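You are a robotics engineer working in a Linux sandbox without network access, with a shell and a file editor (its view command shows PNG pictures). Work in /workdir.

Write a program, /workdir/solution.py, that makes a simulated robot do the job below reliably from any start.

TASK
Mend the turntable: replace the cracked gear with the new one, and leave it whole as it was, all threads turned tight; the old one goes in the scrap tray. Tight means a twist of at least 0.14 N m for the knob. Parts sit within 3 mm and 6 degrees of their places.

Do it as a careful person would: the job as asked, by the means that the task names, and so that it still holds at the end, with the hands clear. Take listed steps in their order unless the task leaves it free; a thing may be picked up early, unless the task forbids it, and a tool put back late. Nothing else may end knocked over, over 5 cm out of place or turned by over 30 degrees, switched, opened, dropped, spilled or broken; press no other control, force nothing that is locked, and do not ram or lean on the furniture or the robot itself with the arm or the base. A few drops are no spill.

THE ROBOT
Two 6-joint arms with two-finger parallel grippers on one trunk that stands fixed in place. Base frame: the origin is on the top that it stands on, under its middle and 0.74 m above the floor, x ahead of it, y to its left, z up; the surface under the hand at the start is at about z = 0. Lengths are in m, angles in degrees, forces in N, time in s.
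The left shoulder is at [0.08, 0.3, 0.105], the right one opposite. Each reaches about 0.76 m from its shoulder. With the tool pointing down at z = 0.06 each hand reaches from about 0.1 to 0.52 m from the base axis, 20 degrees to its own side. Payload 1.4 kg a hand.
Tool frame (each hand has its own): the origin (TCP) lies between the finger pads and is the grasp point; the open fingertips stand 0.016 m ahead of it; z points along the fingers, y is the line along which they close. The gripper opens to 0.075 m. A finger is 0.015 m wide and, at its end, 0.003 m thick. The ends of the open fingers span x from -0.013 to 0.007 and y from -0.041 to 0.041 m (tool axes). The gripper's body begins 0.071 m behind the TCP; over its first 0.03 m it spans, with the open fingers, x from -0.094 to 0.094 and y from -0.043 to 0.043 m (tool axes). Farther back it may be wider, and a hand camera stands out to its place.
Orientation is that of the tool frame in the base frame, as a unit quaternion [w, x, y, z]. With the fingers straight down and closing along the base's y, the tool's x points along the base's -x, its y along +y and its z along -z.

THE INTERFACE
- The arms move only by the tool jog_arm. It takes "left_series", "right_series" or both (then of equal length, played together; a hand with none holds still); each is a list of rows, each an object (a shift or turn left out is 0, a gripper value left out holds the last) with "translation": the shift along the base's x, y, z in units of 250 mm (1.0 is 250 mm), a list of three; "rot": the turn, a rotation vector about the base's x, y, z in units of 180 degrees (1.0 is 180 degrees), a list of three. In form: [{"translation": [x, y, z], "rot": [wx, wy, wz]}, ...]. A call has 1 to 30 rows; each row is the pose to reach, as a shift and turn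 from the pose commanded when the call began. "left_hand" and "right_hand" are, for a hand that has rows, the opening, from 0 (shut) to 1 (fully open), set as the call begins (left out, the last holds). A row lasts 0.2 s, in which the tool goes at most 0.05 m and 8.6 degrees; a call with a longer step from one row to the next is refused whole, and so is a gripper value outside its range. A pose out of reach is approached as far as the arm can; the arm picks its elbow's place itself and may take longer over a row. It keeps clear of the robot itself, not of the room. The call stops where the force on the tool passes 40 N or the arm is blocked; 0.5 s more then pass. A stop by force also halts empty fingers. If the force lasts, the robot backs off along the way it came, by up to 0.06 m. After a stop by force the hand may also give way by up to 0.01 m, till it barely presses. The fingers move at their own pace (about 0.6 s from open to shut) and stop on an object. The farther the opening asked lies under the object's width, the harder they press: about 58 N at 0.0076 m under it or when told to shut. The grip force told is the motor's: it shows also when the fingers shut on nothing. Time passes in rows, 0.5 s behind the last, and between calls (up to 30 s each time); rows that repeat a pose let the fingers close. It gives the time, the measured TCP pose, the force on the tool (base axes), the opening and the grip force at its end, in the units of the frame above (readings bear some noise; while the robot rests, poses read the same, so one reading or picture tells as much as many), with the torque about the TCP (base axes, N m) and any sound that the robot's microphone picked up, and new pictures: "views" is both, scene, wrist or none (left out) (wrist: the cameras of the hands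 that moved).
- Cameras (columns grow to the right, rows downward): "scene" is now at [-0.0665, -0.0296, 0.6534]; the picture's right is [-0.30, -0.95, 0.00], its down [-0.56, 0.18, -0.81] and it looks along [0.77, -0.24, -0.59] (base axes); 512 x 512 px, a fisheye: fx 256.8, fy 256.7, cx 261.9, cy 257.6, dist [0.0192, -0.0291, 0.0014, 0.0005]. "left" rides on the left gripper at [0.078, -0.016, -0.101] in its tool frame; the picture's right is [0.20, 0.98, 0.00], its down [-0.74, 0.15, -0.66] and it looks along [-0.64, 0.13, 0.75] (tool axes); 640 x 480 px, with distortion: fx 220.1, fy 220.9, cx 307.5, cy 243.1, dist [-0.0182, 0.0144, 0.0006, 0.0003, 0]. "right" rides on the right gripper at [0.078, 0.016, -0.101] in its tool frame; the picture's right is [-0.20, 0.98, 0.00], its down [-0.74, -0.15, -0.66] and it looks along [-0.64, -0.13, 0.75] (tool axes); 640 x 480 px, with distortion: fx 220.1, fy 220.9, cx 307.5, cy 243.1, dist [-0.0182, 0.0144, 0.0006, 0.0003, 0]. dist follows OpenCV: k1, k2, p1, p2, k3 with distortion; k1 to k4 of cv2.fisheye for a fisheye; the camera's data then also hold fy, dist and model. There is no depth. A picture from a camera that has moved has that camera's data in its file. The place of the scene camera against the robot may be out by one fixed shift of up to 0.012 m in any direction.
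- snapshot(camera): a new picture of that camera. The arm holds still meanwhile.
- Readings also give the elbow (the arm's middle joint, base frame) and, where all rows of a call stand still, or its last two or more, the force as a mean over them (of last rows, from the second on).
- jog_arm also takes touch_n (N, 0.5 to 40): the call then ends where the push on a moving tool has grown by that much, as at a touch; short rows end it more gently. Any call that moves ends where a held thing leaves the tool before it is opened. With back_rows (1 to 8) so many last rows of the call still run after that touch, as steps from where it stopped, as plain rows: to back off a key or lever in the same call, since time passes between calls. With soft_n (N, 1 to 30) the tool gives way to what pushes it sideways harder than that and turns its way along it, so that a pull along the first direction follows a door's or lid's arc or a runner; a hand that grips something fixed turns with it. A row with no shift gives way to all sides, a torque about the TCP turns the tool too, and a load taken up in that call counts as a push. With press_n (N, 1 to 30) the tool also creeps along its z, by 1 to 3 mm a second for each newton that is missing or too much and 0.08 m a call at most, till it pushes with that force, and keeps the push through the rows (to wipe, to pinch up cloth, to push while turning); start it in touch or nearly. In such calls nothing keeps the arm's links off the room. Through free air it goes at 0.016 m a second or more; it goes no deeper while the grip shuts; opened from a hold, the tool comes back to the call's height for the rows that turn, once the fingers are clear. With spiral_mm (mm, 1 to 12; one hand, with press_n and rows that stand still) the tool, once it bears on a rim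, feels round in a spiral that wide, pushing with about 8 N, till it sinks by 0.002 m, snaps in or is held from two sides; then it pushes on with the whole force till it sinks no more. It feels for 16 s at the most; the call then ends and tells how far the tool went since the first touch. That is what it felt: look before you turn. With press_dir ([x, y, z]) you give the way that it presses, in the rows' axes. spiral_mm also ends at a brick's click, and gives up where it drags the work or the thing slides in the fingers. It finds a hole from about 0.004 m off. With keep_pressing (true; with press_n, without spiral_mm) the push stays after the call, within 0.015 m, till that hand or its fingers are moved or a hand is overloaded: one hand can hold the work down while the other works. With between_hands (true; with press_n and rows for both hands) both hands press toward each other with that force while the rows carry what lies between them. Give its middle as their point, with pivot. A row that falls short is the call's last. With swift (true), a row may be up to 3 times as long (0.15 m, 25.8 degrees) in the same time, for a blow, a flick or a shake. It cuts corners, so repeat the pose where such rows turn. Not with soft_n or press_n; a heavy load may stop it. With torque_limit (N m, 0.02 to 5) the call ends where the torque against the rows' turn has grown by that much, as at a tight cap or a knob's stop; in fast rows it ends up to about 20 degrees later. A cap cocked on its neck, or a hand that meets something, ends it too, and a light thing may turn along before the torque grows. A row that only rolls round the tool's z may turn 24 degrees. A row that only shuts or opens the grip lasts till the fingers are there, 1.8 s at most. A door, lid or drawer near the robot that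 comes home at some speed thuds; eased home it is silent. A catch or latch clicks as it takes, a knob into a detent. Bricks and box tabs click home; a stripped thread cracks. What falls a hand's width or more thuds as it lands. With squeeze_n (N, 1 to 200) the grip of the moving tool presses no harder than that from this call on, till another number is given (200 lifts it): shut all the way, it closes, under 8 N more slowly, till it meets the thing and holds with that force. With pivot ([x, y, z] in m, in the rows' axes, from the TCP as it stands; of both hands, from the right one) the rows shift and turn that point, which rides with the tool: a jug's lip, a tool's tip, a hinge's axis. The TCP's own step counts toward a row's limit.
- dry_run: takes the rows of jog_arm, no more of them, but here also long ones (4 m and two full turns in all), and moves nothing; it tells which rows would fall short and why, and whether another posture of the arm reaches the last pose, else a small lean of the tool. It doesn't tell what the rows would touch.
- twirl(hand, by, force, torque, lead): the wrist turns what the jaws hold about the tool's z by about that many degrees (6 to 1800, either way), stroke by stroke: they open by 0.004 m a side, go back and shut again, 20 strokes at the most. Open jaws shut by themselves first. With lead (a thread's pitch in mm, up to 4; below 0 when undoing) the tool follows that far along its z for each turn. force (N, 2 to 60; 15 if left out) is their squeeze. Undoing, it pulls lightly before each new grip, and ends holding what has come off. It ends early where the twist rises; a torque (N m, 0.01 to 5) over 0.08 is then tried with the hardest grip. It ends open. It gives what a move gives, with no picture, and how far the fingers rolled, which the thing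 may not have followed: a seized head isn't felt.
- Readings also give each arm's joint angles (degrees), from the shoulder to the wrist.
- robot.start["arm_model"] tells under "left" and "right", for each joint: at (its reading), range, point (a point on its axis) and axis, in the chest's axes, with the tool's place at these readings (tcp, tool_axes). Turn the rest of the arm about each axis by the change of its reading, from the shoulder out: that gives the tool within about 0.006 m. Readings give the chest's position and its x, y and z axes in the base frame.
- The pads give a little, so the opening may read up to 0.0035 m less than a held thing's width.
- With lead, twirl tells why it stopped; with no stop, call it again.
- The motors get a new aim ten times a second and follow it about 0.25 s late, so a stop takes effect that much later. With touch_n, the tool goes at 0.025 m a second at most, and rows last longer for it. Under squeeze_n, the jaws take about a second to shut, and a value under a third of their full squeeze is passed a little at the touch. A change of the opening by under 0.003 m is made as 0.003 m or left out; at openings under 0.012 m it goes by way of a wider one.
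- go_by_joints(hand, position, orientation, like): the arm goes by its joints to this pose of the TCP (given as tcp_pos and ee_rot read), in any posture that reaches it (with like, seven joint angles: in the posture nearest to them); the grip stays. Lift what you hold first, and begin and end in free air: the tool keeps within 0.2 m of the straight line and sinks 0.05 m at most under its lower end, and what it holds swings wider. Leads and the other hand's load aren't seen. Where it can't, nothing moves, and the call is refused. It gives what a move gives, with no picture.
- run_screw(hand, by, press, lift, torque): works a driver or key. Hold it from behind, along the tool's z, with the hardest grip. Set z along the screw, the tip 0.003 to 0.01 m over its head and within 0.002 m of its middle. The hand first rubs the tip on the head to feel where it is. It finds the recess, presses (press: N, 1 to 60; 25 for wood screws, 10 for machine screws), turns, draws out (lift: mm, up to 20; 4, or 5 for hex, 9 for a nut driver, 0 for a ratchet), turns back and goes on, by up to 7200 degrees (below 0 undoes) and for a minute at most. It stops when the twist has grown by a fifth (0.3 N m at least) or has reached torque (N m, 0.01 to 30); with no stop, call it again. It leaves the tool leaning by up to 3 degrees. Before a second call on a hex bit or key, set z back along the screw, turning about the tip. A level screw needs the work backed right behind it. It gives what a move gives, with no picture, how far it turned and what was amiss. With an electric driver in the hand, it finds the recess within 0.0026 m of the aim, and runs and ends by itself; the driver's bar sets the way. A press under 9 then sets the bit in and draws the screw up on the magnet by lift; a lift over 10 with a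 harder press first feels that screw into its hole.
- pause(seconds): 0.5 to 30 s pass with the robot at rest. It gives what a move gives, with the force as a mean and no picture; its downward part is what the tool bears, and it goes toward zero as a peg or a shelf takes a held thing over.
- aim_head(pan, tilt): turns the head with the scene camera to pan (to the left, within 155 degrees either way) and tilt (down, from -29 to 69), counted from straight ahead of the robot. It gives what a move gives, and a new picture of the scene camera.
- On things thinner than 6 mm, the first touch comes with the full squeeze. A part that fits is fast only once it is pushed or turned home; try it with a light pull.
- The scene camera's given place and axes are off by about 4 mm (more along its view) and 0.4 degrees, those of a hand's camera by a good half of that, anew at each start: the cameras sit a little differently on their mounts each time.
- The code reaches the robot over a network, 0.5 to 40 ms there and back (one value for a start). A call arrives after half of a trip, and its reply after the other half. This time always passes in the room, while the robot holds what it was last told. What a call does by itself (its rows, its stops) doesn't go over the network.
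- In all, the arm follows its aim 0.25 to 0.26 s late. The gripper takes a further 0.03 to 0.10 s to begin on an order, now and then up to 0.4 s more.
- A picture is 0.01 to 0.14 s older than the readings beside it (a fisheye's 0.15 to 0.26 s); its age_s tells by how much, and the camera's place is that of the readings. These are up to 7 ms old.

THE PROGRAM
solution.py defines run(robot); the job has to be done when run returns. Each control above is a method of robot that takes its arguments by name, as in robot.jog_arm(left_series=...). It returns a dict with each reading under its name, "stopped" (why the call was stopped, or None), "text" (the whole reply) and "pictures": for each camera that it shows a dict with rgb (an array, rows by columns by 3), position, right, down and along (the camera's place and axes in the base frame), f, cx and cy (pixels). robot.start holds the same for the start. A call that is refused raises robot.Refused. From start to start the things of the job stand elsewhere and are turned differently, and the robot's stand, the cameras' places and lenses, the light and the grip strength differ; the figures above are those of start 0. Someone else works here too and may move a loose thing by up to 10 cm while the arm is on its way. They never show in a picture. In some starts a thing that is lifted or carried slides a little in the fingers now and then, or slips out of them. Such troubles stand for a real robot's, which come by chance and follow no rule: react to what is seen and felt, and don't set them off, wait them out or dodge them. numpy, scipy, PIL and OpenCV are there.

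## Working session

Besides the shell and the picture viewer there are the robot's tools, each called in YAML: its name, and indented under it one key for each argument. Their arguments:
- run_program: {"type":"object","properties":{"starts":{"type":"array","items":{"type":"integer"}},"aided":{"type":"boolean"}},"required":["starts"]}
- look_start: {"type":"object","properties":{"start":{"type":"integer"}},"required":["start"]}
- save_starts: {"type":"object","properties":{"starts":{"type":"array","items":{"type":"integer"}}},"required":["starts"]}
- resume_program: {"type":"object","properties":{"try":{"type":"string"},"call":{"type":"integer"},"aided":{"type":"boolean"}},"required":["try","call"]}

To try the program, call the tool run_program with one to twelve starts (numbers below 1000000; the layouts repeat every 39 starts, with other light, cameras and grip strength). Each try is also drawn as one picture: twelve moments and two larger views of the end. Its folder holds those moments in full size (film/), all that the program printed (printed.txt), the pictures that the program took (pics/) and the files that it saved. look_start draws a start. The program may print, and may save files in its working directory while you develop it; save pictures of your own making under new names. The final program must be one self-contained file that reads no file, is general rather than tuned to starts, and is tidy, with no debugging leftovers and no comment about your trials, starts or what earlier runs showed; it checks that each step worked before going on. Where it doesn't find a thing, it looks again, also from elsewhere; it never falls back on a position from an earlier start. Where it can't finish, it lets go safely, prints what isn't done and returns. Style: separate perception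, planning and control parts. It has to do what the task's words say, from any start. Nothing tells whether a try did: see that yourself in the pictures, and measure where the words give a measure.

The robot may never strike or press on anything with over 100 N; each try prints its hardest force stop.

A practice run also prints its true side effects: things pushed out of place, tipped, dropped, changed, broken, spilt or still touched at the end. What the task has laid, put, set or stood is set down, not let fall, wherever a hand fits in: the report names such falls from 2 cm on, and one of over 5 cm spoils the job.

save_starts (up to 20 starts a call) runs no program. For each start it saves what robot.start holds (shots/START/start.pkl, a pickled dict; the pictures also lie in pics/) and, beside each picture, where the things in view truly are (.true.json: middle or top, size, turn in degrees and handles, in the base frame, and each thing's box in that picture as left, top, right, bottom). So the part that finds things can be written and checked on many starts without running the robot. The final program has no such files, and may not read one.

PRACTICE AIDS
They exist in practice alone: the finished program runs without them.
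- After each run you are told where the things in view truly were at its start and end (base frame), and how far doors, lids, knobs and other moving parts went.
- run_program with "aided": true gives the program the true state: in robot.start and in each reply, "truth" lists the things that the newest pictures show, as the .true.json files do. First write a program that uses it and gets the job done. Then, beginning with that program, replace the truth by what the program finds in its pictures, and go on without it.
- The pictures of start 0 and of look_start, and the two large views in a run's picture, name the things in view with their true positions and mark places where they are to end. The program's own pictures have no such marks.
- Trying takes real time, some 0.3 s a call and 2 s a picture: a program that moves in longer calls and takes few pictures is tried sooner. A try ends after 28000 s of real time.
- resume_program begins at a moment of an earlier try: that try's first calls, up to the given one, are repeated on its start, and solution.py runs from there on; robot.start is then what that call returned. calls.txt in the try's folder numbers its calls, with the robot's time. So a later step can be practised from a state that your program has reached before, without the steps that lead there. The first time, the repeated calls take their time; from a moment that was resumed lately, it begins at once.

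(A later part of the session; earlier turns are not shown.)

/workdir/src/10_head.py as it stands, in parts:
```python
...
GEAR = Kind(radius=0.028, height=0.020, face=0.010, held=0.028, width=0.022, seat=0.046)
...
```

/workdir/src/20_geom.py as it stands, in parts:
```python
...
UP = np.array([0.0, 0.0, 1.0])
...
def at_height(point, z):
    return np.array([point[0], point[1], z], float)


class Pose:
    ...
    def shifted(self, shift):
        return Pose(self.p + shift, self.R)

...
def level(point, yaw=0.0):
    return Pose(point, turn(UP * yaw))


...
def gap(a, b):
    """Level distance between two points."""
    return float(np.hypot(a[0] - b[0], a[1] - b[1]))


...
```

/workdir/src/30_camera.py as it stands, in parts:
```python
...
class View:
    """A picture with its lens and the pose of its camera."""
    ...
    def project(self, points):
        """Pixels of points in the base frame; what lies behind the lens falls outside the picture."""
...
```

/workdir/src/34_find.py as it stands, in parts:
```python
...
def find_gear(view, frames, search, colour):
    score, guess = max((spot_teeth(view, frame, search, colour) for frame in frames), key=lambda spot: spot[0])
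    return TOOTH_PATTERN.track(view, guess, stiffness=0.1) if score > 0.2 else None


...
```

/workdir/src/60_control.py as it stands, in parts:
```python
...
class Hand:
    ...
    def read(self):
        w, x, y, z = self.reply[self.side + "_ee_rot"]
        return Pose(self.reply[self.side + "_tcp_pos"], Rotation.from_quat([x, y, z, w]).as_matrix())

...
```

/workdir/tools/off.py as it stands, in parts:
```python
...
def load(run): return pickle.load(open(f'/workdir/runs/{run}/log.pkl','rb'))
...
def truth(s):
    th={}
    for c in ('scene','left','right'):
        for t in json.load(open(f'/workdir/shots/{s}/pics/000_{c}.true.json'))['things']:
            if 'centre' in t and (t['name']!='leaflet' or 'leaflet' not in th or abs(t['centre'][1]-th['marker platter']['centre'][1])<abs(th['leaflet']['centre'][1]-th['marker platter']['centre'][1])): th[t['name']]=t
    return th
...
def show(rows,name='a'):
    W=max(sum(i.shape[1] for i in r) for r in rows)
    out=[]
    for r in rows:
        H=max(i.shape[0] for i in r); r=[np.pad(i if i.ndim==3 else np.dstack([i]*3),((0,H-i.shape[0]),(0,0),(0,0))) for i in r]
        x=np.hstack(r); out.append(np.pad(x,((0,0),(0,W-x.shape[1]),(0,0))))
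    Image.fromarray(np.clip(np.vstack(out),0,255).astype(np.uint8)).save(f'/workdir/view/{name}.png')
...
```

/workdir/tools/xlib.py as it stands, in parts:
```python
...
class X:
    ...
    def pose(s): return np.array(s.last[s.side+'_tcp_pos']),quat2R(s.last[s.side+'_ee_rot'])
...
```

run_program:
  starts: [233,234,235,236,237,238,239,240,243,244,245,246]

```text
start 233: the program ran to its end; ended at 396 s after 300 calls; force stops 0; side effects: none; picture: runs/077_start233/film.png
truly, at the start (base frame, m): new gear middle [0.182, -0.219, 0.01], turned 130.0 degrees; marker platter middle [0.277, -0.1, 0.077], turned -90.0 degrees; knob middle [0.277, -0.1, 0.098], turned -90.0 degrees; scrap tray top [0.33, -0.279, 0.004], turned -67.0 degrees; scrap tray middle [0.33, -0.279, 0.014], turned -67.0 degrees; leaflet middle [0.57, -0.165, 0.133], turned -99.0 degrees; rubber pad middle [0.367, -0.535, 0.012], turned -75.0 degrees; toothed rack middle [0.282, -0.576, 0.017], turned -85.0 degrees; pinion middle [0.217, -0.54, 0.009], turned 0.0 degrees; gripper finger middle [0.377, -0.615, 0.043], turned -100.0 degrees; servo middle [0.215, -0.62, 0.025], turned -78.0 degrees
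truly, at the end (base frame, m): idler wheel middle [0.277, -0.136, 0.047], turned -90.0 degrees; marker platter middle [0.277, -0.1, 0.077], turned -90.0 degrees; knob middle [0.277, -0.1, 0.098], turned 53.0 degrees; cracked gear middle [0.334, -0.283, 0.014], turned -130.0 degrees; scrap tray top [0.33, -0.279, 0.004], turned -67.0 degrees; scrap tray middle [0.33, -0.279, 0.014], turned -67.0 degrees; rubber pad middle [0.367, -0.535, 0.012], turned -75.0 degrees; pinion middle [0.217, -0.54, 0.009], turned 0.0 degrees; toothed rack middle [0.282, -0.576, 0.017], turned -85.0 degrees; leaflet middle [0.57, -0.165, 0.133], turned -99.0 degrees; gripper finger middle [0.377, -0.615, 0.043], turned -100.0 degrees; servo middle [0.215, -0.62, 0.025], turned -78.0 degrees
The turntable is mended.

start 234: the program ran to its end; ended at 446 s after 321 calls; force stops 0; side effects: none; picture: runs/077_start234/film.png
truly, at the start (base frame, m): new gear middle [0.26, -0.348, 0.01], turned -39.0 degrees; marker platter middle [0.277, -0.1, 0.077], turned -90.0 degrees; knob middle [0.277, -0.1, 0.098], turned -90.0 degrees; scrap tray top [0.406, -0.295, 0.004], turned -112.0 degrees; scrap tray middle [0.406, -0.295, 0.014], turned -112.0 degrees; rubber pad middle [0.367, -0.535, 0.012], turned -75.0 degrees; leaflet middle [0.517, 0.008, 0.133], turned -95.0 degrees; toothed rack middle [0.282, -0.576, 0.017], turned -85.0 degrees; pinion middle [0.217, -0.54, 0.009], turned 0.0 degrees; gripper finger middle [0.377, -0.615, 0.043], turned -100.0 degrees; servo middle [0.215, -0.62, 0.025], turned -78.0 degrees
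truly, at the end (base frame, m): idler wheel middle [0.277, -0.136, 0.047], turned -90.0 degrees; marker platter middle [0.277, -0.1, 0.077], turned -90.0 degrees; knob middle [0.277, -0.1, 0.098], turned 39.0 degrees; cracked gear middle [0.406, -0.293, 0.014], turned -146.0 degrees; scrap tray top [0.406, -0.295, 0.004], turned -112.0 degrees; scrap tray middle [0.406, -0.295, 0.014], turned -112.0 degrees; rubber pad middle [0.367, -0.535, 0.012], turned -75.0 degrees; pinion middle [0.217, -0.54, 0.009], turned 0.0 degrees; toothed rack middle [0.282, -0.576, 0.017], turned -85.0 degrees; leaflet middle [0.517, 0.008, 0.133], turned -95.0 degrees; gripper finger middle [0.377, -0.615, 0.043], turned -100.0 degrees; servo middle [0.215, -0.62, 0.025], turned -78.0 degrees
Trouble at 'fit the platter': the platter doesn't sit in its place.
The turntable is mended.

start 235: the program ran to its end; ended at 403 s after 310 calls; force stops 0; side effects: none; picture: runs/077_start235/film.png
truly, at the start (base frame, m): new gear middle [0.146, -0.233, 0.01], turned -109.0 degrees; marker platter middle [0.277, -0.1, 0.077], turned -90.0 degrees; knob middle [0.277, -0.1, 0.098], turned -90.0 degrees; scrap tray top [0.368, -0.288, 0.004], turned -109.0 degrees; scrap tray middle [0.368, -0.288, 0.014], turned -109.0 degrees; leaflet middle [0.566, -0.125, 0.133], turned -95.0 degrees; rubber pad middle [0.367, -0.535, 0.012], turned -75.0 degrees; toothed rack middle [0.282, -0.576, 0.017], turned -85.0 degrees; pinion middle [0.217, -0.54, 0.009], turned 0.0 degrees; gripper finger middle [0.377, -0.615, 0.043], turned -100.0 degrees; servo middle [0.215, -0.62, 0.025], turned -78.0 degrees
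truly, at the end (base frame, m): idler wheel middle [0.277, -0.136, 0.047], turned -90.0 degrees; marker platter middle [0.277, -0.1, 0.077], turned -89.0 degrees; knob middle [0.277, -0.1, 0.098], turned 45.0 degrees; cracked gear middle [0.368, -0.289, 0.014], turned -129.0 degrees; scrap tray top [0.368, -0.288, 0.004], turned -109.0 degrees; scrap tray middle [0.368, -0.288, 0.014], turned -109.0 degrees; rubber pad middle [0.367, -0.535, 0.012], turned -75.0 degrees; pinion middle [0.217, -0.54, 0.009], turned 0.0 degrees; toothed rack middle [0.282, -0.576, 0.017], turned -85.0 degrees; leaflet middle [0.566, -0.125, 0.133], turned -95.0 degrees; gripper finger middle [0.377, -0.615, 0.043], turned -100.0 degrees; servo middle [0.215, -0.62, 0.025], turned -78.0 degrees
The turntable is mended.

start 236: the program ran to its end; ended at 388 s after 281 calls; force stops 0; side effects: none; picture: runs/077_start236/film.png
truly, at the start (base frame, m): new gear middle [0.225, -0.348, 0.01], turned 72.0 degrees; marker platter middle [0.267, -0.158, 0.077], turned -45.0 degrees; knob middle [0.267, -0.158, 0.098], turned -45.0 degrees; scrap tray top [0.422, -0.306, 0.004], turned -62.0 degrees; scrap tray middle [0.422, -0.306, 0.014], turned -62.0 degrees; leaflet middle [0.485, -0.057, 0.133], turned -47.0 degrees; pinion middle [0.535, -0.511, 0.009], turned 45.0 degrees; rubber pad middle [0.638, -0.402, 0.012], turned -30.0 degrees; servo middle [0.591, -0.569, 0.025], turned -33.0 degrees; gripper finger middle [0.701, -0.451, 0.043], turned -55.0 degrees
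truly, at the end (base frame, m): marker platter middle [0.266, -0.158, 0.077], turned -45.0 degrees; knob middle [0.267, -0.158, 0.098], turned 99.0 degrees; cracked gear middle [0.428, -0.299, 0.014], turned -76.0 degrees; scrap tray top [0.422, -0.306, 0.004], turned -62.0 degrees; scrap tray middle [0.422, -0.306, 0.014], turned -62.0 degrees; leaflet middle [0.485, -0.057, 0.133], turned -47.0 degrees; rubber pad middle [0.638, -0.402, 0.012], turned -30.0 degrees; servo middle [0.591, -0.569, 0.025], turned -33.0 degrees
The turntable is mended.

start 237: the program ran to its end; ended at 397 s after 285 calls; force stops 0; side effects: none; picture: runs/077_start237/film.png
truly, at the start (base frame, m): new gear middle [0.258, -0.307, 0.01], turned -74.0 degrees; marker platter middle [0.277, -0.1, 0.077], turned -90.0 degrees; knob middle [0.277, -0.1, 0.098], turned -90.0 degrees; scrap tray top [0.371, -0.312, 0.004], turned -87.0 degrees; scrap tray middle [0.371, -0.312, 0.014], turned -87.0 degrees; leaflet middle [0.567, -0.188, 0.133], turned -83.0 degrees; rubber pad middle [0.367, -0.535, 0.012], turned -75.0 degrees; toothed rack middle [0.282, -0.576, 0.017], turned -85.0 degrees; pinion middle [0.217, -0.54, 0.009], turned 0.0 degrees; gripper finger middle [0.377, -0.615, 0.043], turned -100.0 degrees; servo middle [0.215, -0.62, 0.025], turned -78.0 degrees
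truly, at the end (base frame, m): idler wheel middle [0.277, -0.136, 0.047], turned -90.0 degrees; marker platter middle [0.277, -0.1, 0.077], turned -90.0 degrees; knob middle [0.277, -0.1, 0.098], turned 54.0 degrees; cracked gear middle [0.371, -0.314, 0.014], turned -121.0 degrees; scrap tray top [0.371, -0.312, 0.004], turned -87.0 degrees; scrap tray middle [0.371, -0.312, 0.014], turned -87.0 degrees; rubber pad middle [0.367, -0.535, 0.012], turned -75.0 degrees; leaflet middle [0.567, -0.188, 0.133], turned -83.0 degrees; pinion middle [0.217, -0.54, 0.009], turned 0.0 degrees; toothed rack middle [0.282, -0.576, 0.017], turned -85.0 degrees; gripper finger middle [0.377, -0.615, 0.043], turned -100.0 degrees; servo middle [0.215, -0.62, 0.025], turned -78.0 degrees
The turntable is mended.

start 238: the program ran to its end; ended at 401 s after 279 calls; force stops 0; side effects: none; picture: runs/077_start238/film.png
truly, at the start (base frame, m): new gear middle [0.369, -0.099, 0.01], turned -174.0 degrees; marker platter middle [0.227, -0.1, 0.077], turned -90.0 degrees; knob middle [0.227, -0.1, 0.098], turned -90.0 degrees; scrap tray top [0.309, -0.319, 0.004], turned -71.0 degrees; scrap tray middle [0.309, -0.319, 0.014], turned -71.0 degrees; leaflet middle [0.537, -0.207, 0.133], turned -87.0 degrees; rubber pad middle [0.317, -0.535, 0.012], turned -75.0 degrees; gripper finger middle [0.327, -0.615, 0.043], turned -100.0 degrees; toothed rack middle [0.232, -0.576, 0.017], turned -85.0 degrees; pinion middle [0.167, -0.54, 0.009], turned 0.0 degrees; servo middle [0.165, -0.62, 0.025], turned -78.0 degrees
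truly, at the end (base frame, m): idler wheel middle [0.227, -0.136, 0.047], turned -90.0 degrees; marker platter middle [0.227, -0.1, 0.077], turned -90.0 degrees; knob middle [0.227, -0.1, 0.098], turned 52.0 degrees; cracked gear middle [0.315, -0.319, 0.014], turned -130.0 degrees; scrap tray top [0.309, -0.319, 0.004], turned -71.0 degrees; scrap tray middle [0.309, -0.319, 0.014], turned -71.0 degrees; leaflet middle [0.537, -0.207, 0.133], turned -87.0 degrees; rubber pad middle [0.317, -0.535, 0.012], turned -75.0 degrees; toothed rack middle [0.232, -0.576, 0.017], turned -85.0 degrees; pinion middle [0.167, -0.54, 0.009], turned 0.0 degrees; gripper finger middle [0.327, -0.615, 0.043], turned -100.0 degrees; servo middle [0.165, -0.62, 0.025], turned -78.0 degrees
The turntable is mended.

start 239: the program ran to its end; ended at 394 s after 279 calls; force stops 0; side effects: none; picture: runs/077_start239/film.png
truly, at the start (base frame, m): new gear middle [0.303, -0.28, 0.01], turned 138.0 degrees; marker platter middle [0.277, -0.1, 0.077], turned -90.0 degrees; knob middle [0.277, -0.1, 0.098], turned -90.0 degrees; scrap tray top [0.436, -0.301, 0.004], turned -67.0 degrees; scrap tray middle [0.436, -0.301, 0.014], turned -67.0 degrees; rubber pad middle [0.367, -0.535, 0.012], turned -75.0 degrees; leaflet middle [0.518, 0.003, 0.133], turned -91.0 degrees; toothed rack middle [0.282, -0.576, 0.017], turned -85.0 degrees; pinion middle [0.217, -0.54, 0.009], turned 0.0 degrees; gripper finger middle [0.377, -0.615, 0.043], turned -100.0 degrees; servo middle [0.215, -0.62, 0.025], turned -78.0 degrees
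truly, at the end (base frame, m): idler wheel middle [0.277, -0.136, 0.047], turned -90.0 degrees; marker platter middle [0.277, -0.1, 0.077], turned -90.0 degrees; knob middle [0.277, -0.1, 0.098], turned 75.0 degrees; cracked gear middle [0.446, -0.305, 0.014], turned -133.0 degrees; scrap tray top [0.436, -0.301, 0.004], turned -67.0 degrees; scrap tray middle [0.436, -0.301, 0.014], turned -67.0 degrees; rubber pad middle [0.367, -0.535, 0.012], turned -75.0 degrees; pinion middle [0.217, -0.54, 0.009], turned 0.0 degrees; toothed rack middle [0.282, -0.576, 0.017], turned -85.0 degrees; leaflet middle [0.518, 0.003, 0.133], turned -91.0 degrees; gripper finger middle [0.377, -0.615, 0.043], turned -100.0 degrees; servo middle [0.215, -0.62, 0.025], turned -78.0 degrees
The turntable is mended.

start 240: the program ran to its end; ended at 395 s after 286 calls; force stops 0; side effects: none; picture: runs/077_start240/film.png
truly, at the start (base frame, m): new gear middle [0.278, -0.373, 0.01], turned 117.0 degrees; marker platter middle [0.267, -0.158, 0.077], turned -45.0 degrees; knob middle [0.267, -0.158, 0.098], turned -45.0 degrees; scrap tray top [0.485, -0.244, 0.004], turned -45.0 degrees; scrap tray middle [0.485, -0.244, 0.014], turned -45.0 degrees; leaflet middle [0.375, 0.086, 0.133], turned -39.0 degrees; pinion middle [0.535, -0.511, 0.009], turned 45.0 degrees; rubber pad middle [0.638, -0.402, 0.012], turned -30.0 degrees; servo middle [0.591, -0.569, 0.025], turned -33.0 degrees; gripper finger middle [0.701, -0.451, 0.043], turned -55.0 degrees
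truly, at the end (base frame, m): marker platter middle [0.267, -0.157, 0.077], turned -45.0 degrees; knob middle [0.267, -0.158, 0.098], turned 105.0 degrees; cracked gear middle [0.489, -0.243, 0.014], turned -71.0 degrees; scrap tray top [0.485, -0.244, 0.004], turned -45.0 degrees; scrap tray middle [0.485, -0.244, 0.014], turned -45.0 degrees; leaflet middle [0.375, 0.086, 0.133], turned -39.0 degrees; rubber pad middle [0.638, -0.402, 0.012], turned -30.0 degrees; servo middle [0.591, -0.569, 0.025], turned -33.0 degrees
The turntable is mended.

start 243: the program ran to its end; ended at 407 s after 291 calls; force stops 0; side effects: none; picture: runs/077_start243/film.png
truly, at the start (base frame, m): new gear middle [0.218, -0.227, 0.01], turned -14.0 degrees; marker platter middle [0.277, -0.1, 0.077], turned -90.0 degrees; knob middle [0.277, -0.1, 0.098], turned -90.0 degrees; scrap tray top [0.307, -0.385, 0.004], turned -7.0 degrees; scrap tray middle [0.307, -0.385, 0.014], turned -7.0 degrees; leaflet middle [0.593, -0.123, 0.133], turned -84.0 degrees; rubber pad middle [0.367, -0.535, 0.012], turned -75.0 degrees; toothed rack middle [0.282, -0.576, 0.017], turned -85.0 degrees; pinion middle [0.217, -0.54, 0.009], turned 0.0 degrees; gripper finger middle [0.377, -0.615, 0.043], turned -100.0 degrees; servo middle [0.215, -0.62, 0.025], turned -78.0 degrees
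truly, at the end (base frame, m): idler wheel middle [0.277, -0.136, 0.047], turned -90.0 degrees; marker platter middle [0.277, -0.1, 0.077], turned -90.0 degrees; knob middle [0.277, -0.1, 0.098], turned 49.0 degrees; cracked gear middle [0.303, -0.39, 0.014], turned -168.0 degrees; scrap tray top [0.306, -0.385, 0.004], turned -7.0 degrees; scrap tray middle [0.306, -0.385, 0.014], turned -7.0 degrees; rubber pad middle [0.367, -0.535, 0.012], turned -75.0 degrees; pinion middle [0.217, -0.54, 0.009], turned 0.0 degrees; toothed rack middle [0.282, -0.576, 0.017], turned -85.0 degrees; leaflet middle [0.593, -0.123, 0.133], turned -84.0 degrees; gripper finger middle [0.377, -0.615, 0.043], turned -100.0 degrees; servo middle [0.215, -0.62, 0.025], turned -78.0 degrees
The turntable is mended.

start 244: the program ran to its end; ended at 401 s after 290 calls; force stops 0; side effects: none; picture: runs/077_start244/film.png
truly, at the start (base frame, m): new gear middle [0.274, -0.381, 0.01], turned 72.0 degrees; marker platter middle [0.267, -0.158, 0.077], turned -45.0 degrees; knob middle [0.267, -0.158, 0.098], turned -45.0 degrees; scrap tray top [0.413, -0.304, 0.004], turned -66.0 degrees; scrap tray middle [0.413, -0.304, 0.014], turned -66.0 degrees; pinion middle [0.535, -0.511, 0.009], turned 45.0 degrees; rubber pad middle [0.638, -0.402, 0.012], turned -30.0 degrees; leaflet middle [0.52, -0.004, 0.133], turned -52.0 degrees; servo middle [0.591, -0.569, 0.025], turned -33.0 degrees; gripper finger middle [0.701, -0.451, 0.043], turned -55.0 degrees
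truly, at the end (base frame, m): marker platter middle [0.266, -0.158, 0.077], turned -45.0 degrees; knob middle [0.267, -0.158, 0.098], turned 132.0 degrees; cracked gear middle [0.419, -0.306, 0.014], turned -94.0 degrees; scrap tray top [0.413, -0.304, 0.004], turned -66.0 degrees; scrap tray middle [0.413, -0.304, 0.014], turned -66.0 degrees; leaflet middle [0.52, -0.004, 0.133], turned -52.0 degrees; rubber pad middle [0.638, -0.402, 0.012], turned -30.0 degrees; servo middle [0.591, -0.569, 0.025], turned -33.0 degrees
The turntable is mended.

start 245: the program ran to its end; ended at 413 s after 297 calls; force stops 0; side effects: none; picture: runs/077_start245/film.png
truly, at the start (base frame, m): new gear middle [0.291, -0.388, 0.01], turned -155.0 degrees; marker platter middle [0.267, -0.158, 0.077], turned -45.0 degrees; knob middle [0.267, -0.158, 0.098], turned -45.0 degrees; scrap tray top [0.434, -0.333, 0.004], turned -158.0 degrees; scrap tray middle [0.434, -0.333, 0.014], turned -158.0 degrees; pinion middle [0.535, -0.511, 0.009], turned 45.0 degrees; rubber pad middle [0.638, -0.402, 0.012], turned -30.0 degrees; leaflet middle [0.556, -0.051, 0.133], turned -64.0 degrees; gripper finger middle [0.701, -0.451, 0.043], turned -55.0 degrees
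truly, at the end (base frame, m): marker platter middle [0.267, -0.157, 0.077], turned -45.0 degrees; knob middle [0.267, -0.158, 0.098], turned 128.0 degrees; cracked gear middle [0.434, -0.333, 0.014], turned -86.0 degrees; scrap tray top [0.434, -0.333, 0.004], turned -158.0 degrees; scrap tray middle [0.434, -0.333, 0.014], turned -158.0 degrees; leaflet middle [0.556, -0.051, 0.133], turned -64.0 degrees; pinion middle [0.535, -0.511, 0.009], turned 45.0 degrees; rubber pad middle [0.638, -0.402, 0.012], turned -30.0 degrees; servo middle [0.591, -0.569, 0.025], turned -33.0 degrees
Trouble at 'put the cracked gear in the scrap tray': the cracked gear slipped out of the fingers.
The turntable is mended.

start 246: the program ran to its end; ended at 391 s after 294 calls; force stops 0; side effects: none; picture: runs/077_start246/film.png
truly, at the start (base frame, m): new gear middle [0.127, -0.187, 0.01], turned 117.0 degrees; marker platter middle [0.277, -0.1, 0.077], turned -90.0 degrees; knob middle [0.277, -0.1, 0.098], turned -90.0 degrees; scrap tray top [0.308, -0.297, 0.004], turned -98.0 degrees; scrap tray middle [0.308, -0.297, 0.014], turned -98.0 degrees; leaflet middle [0.54, -0.207, 0.133], turned -82.0 degrees; rubber pad middle [0.367, -0.535, 0.012], turned -75.0 degrees; toothed rack middle [0.282, -0.576, 0.017], turned -85.0 degrees; pinion middle [0.217, -0.54, 0.009], turned 0.0 degrees; gripper finger middle [0.377, -0.615, 0.043], turned -100.0 degrees; servo middle [0.215, -0.62, 0.025], turned -78.0 degrees
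truly, at the end (base frame, m): idler wheel middle [0.277, -0.136, 0.047], turned -90.0 degrees; marker platter middle [0.277, -0.1, 0.077], turned -90.0 degrees; knob middle [0.277, -0.1, 0.098], turned 54.0 degrees; cracked gear middle [0.316, -0.3, 0.014], turned -132.0 degrees; scrap tray top [0.308, -0.297, 0.004], turned -98.0 degrees; scrap tray middle [0.308, -0.297, 0.014], turned -98.0 degrees; leaflet middle [0.54, -0.207, 0.133], turned -82.0 degrees; rubber pad middle [0.367, -0.535, 0.012], turned -75.0 degrees; pinion middle [0.217, -0.54, 0.009], turned 0.0 degrees; toothed rack middle [0.282, -0.576, 0.017], turned -85.0 degrees; gripper finger middle [0.377, -0.615, 0.043], turned -100.0 degrees; servo middle [0.215, -0.62, 0.025], turned -78.0 degrees
The turntable is mended.
```

View /workdir/runs/077_start234/film.png

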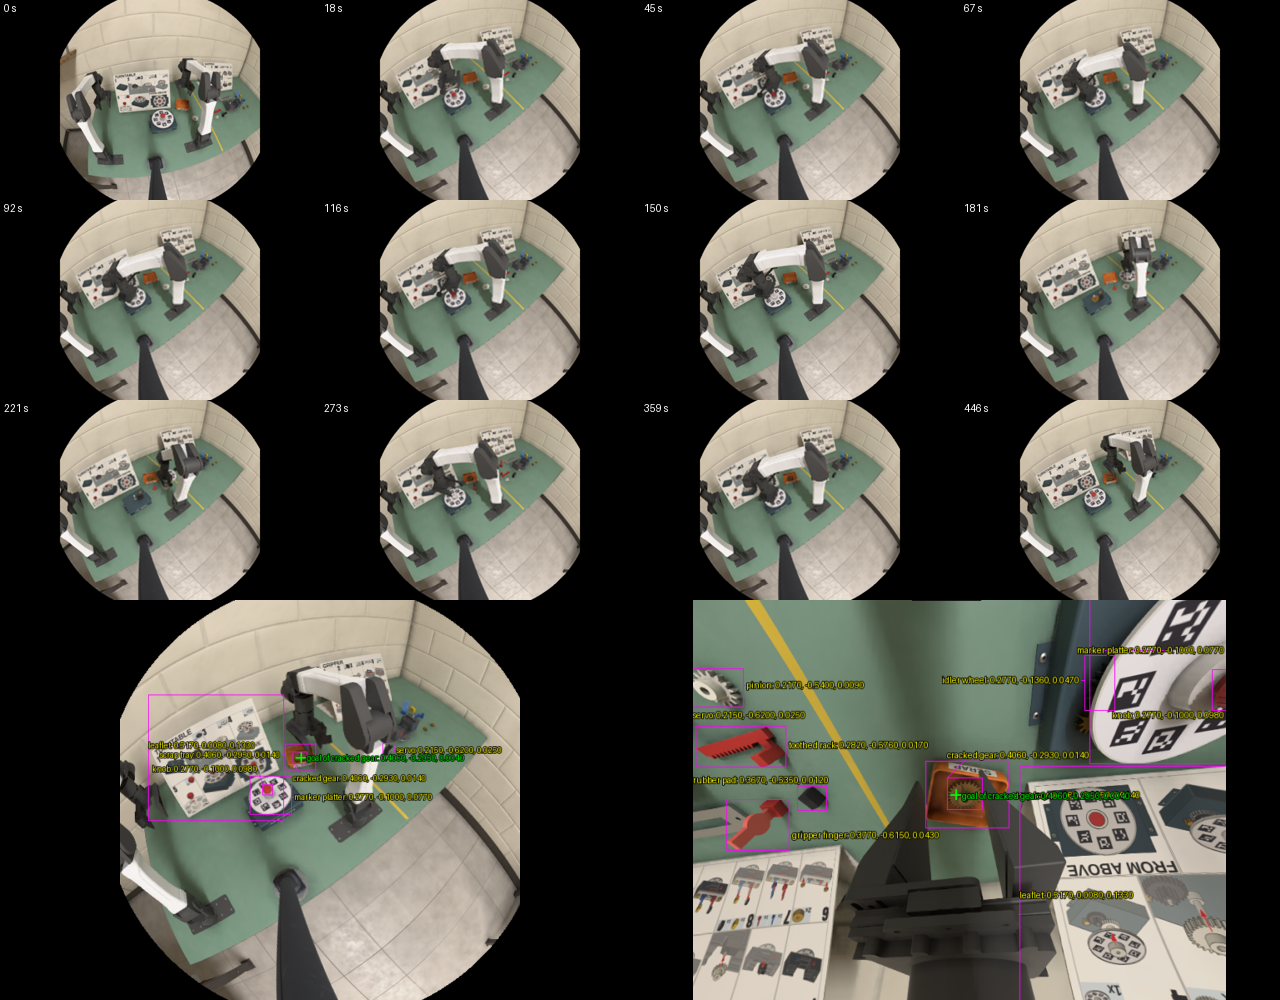

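```bash
cd /workdir && ls runs/077_start234/film runs/077_start234/pics | tr '\n' ' ' | cut -c1-2500; cat tools/sheet.py
```

```text
runs/077_start234/film: 00_0s.png 01_18s.png 02_45s.png 03_67s.png 04_92s.png 05_116s.png 06_150s.png 07_181s.png 08_221s.png 09_273s.png 10_359s.png 11_446s.png  runs/077_start234/pics: 000_left.json 000_left.png 000_right.json 000_right.png 000_scene.json 000_scene.png 001_scene.json 001_scene.png 002_scene.json 002_scene.png 003_right.json 003_right.png 005_right.json 005_right.png 008_right.json 008_right.png 012_right.json 012_right.png 015_right.json 015_right.png 019_right.json 019_right.png 022_right.json 022_right.png 023_scene.json 023_scene.png 028_right.json 028_right.png 030_right.json 030_right.png 130_right.json 130_right.png 132_scene.json 132_scene.png 135_right.json 135_right.png 142_right.json 142_right.png 146_right.json 146_right.png 148_right.json 148_right.png 153_right.json 153_right.png 154_scene.json 154_scene.png 157_right.json 157_right.png 164_right.json 164_right.png 168_right.json 168_right.png 170_right.json 170_right.png 176_right.json 176_right.png 177_scene.json 177_scene.png 180_right.json 180_right.png 183_right.json 183_right.png 190_right.json 190_right.png 194_right.json 194_right.png 196_right.json 196_right.png 203_right.json 203_right.png 206_right.json 206_right.png 214_right.json 214_right.png 218_right.json 218_right.png 221_right.json 221_right.png 225_right.json 225_right.png 228_right.json 228_right.png 237_right.json 237_right.png 244_right.json 244_right.png 246_right.json 246_right.png 251_right.json 251_right.png 254_right.json 254_right.png 265_right.json 265_right.png 269_right.json 269_right.png 272_right.json 272_right.png 277_right.json 277_right.png 280_right.json 280_right.png 281_right.json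 281_right.png 358_right.json 358_right.png 
import sys,glob
from PIL import Image,ImageDraw
# usage: sheet.py out cols scale [crop l,t,r,b] files...
out,cols,scale=sys.argv[1],int(sys.argv[2]),float(sys.argv[3])
fs=sys.argv[4:];crop=None;rot=False
if fs[0]=='rot': rot=True;fs=fs[1:]
if ',' in fs[0]: crop=tuple(int(x) for x in fs[0].split(','));fs=fs[1:]
ims=[]
for f in fs:
    im=Image.open(f).convert('RGB')
    if crop: im=im.crop(crop)
    if rot: im=im.rotate(180)
    im=im.resize((int(im.width*scale),int(im.height*scale)),Image.BICUBIC)
    ImageDraw.Draw(im).text((3,3),'/'.join(f.split('/')[-3::2]),fill=(255,255,0));ims.append(im)
w=max(i.width for i in ims);h=max(i.height for i in ims)
S=Image.new('RGB',(w*cols,h*((len(ims)+cols-1)//cols)))
for i,im in enumerate(ims): S.paste(im,((i%cols)*w,(i//cols)*h))
S.save(out)
```

```bash
cd /workdir && cat > tools/proof.py <<'E'
exec(open('/workdir/tools/off.py').read())
from multiprocessing import Pool
from PIL import ImageDraw
def pic(f):
    d=json.load(open(f[:-4]+'.json')); d=d.get('camera',d) if isinstance(d.get('camera'),dict) else d; d['rgb']=np.array(Image.open(f).convert('RGB')); return View(d)
def crop(v,p,s):
    u,w=v.project(p).astype(int); im=Image.fromarray(v.rgb).crop((u-80,w-80,u+80,w+80)); ImageDraw.Draw(im).text((2,2),str(s),fill=(255,255,0)); return np.array(im)
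def one(d):
    s=int(d.split('start')[1]); c=np.array(truth(s%39)['marker platter']['centre']); side='left' if c[1]>0 else 'right'
    fs=sorted(glob.glob(f'{d}/pics/*_{side}.png')); seat=level(at_height(c,GEAR.seat)); a=np.zeros((160,160,3))
    for f in fs[::-1]:
        v=pic(f)
        if gap(v.pose.p,c)>0.13: continue
        g=find_gear(v,[seat.shifted(UP*z) for z in (0,-0.008,0.008)],0.025,'white')
        if g and abs(g.p[2]-GEAR.seat)<0.018: a=crop(v,g.p+UP*0.01,s); break
    return a,crop(pic(fs[-1]),at_height(c,0.09),s)
R=Pool(4).map(one,sorted(glob.glob(f'/workdir/runs/{sys.argv[1]}_*')))
show([[r[k] for r in R[i:i+6]] for i in (0,6) for k in (0,1) if R[i:i+6]])
E
python3 tools/proof.py 077
```

```text
(no output)
```

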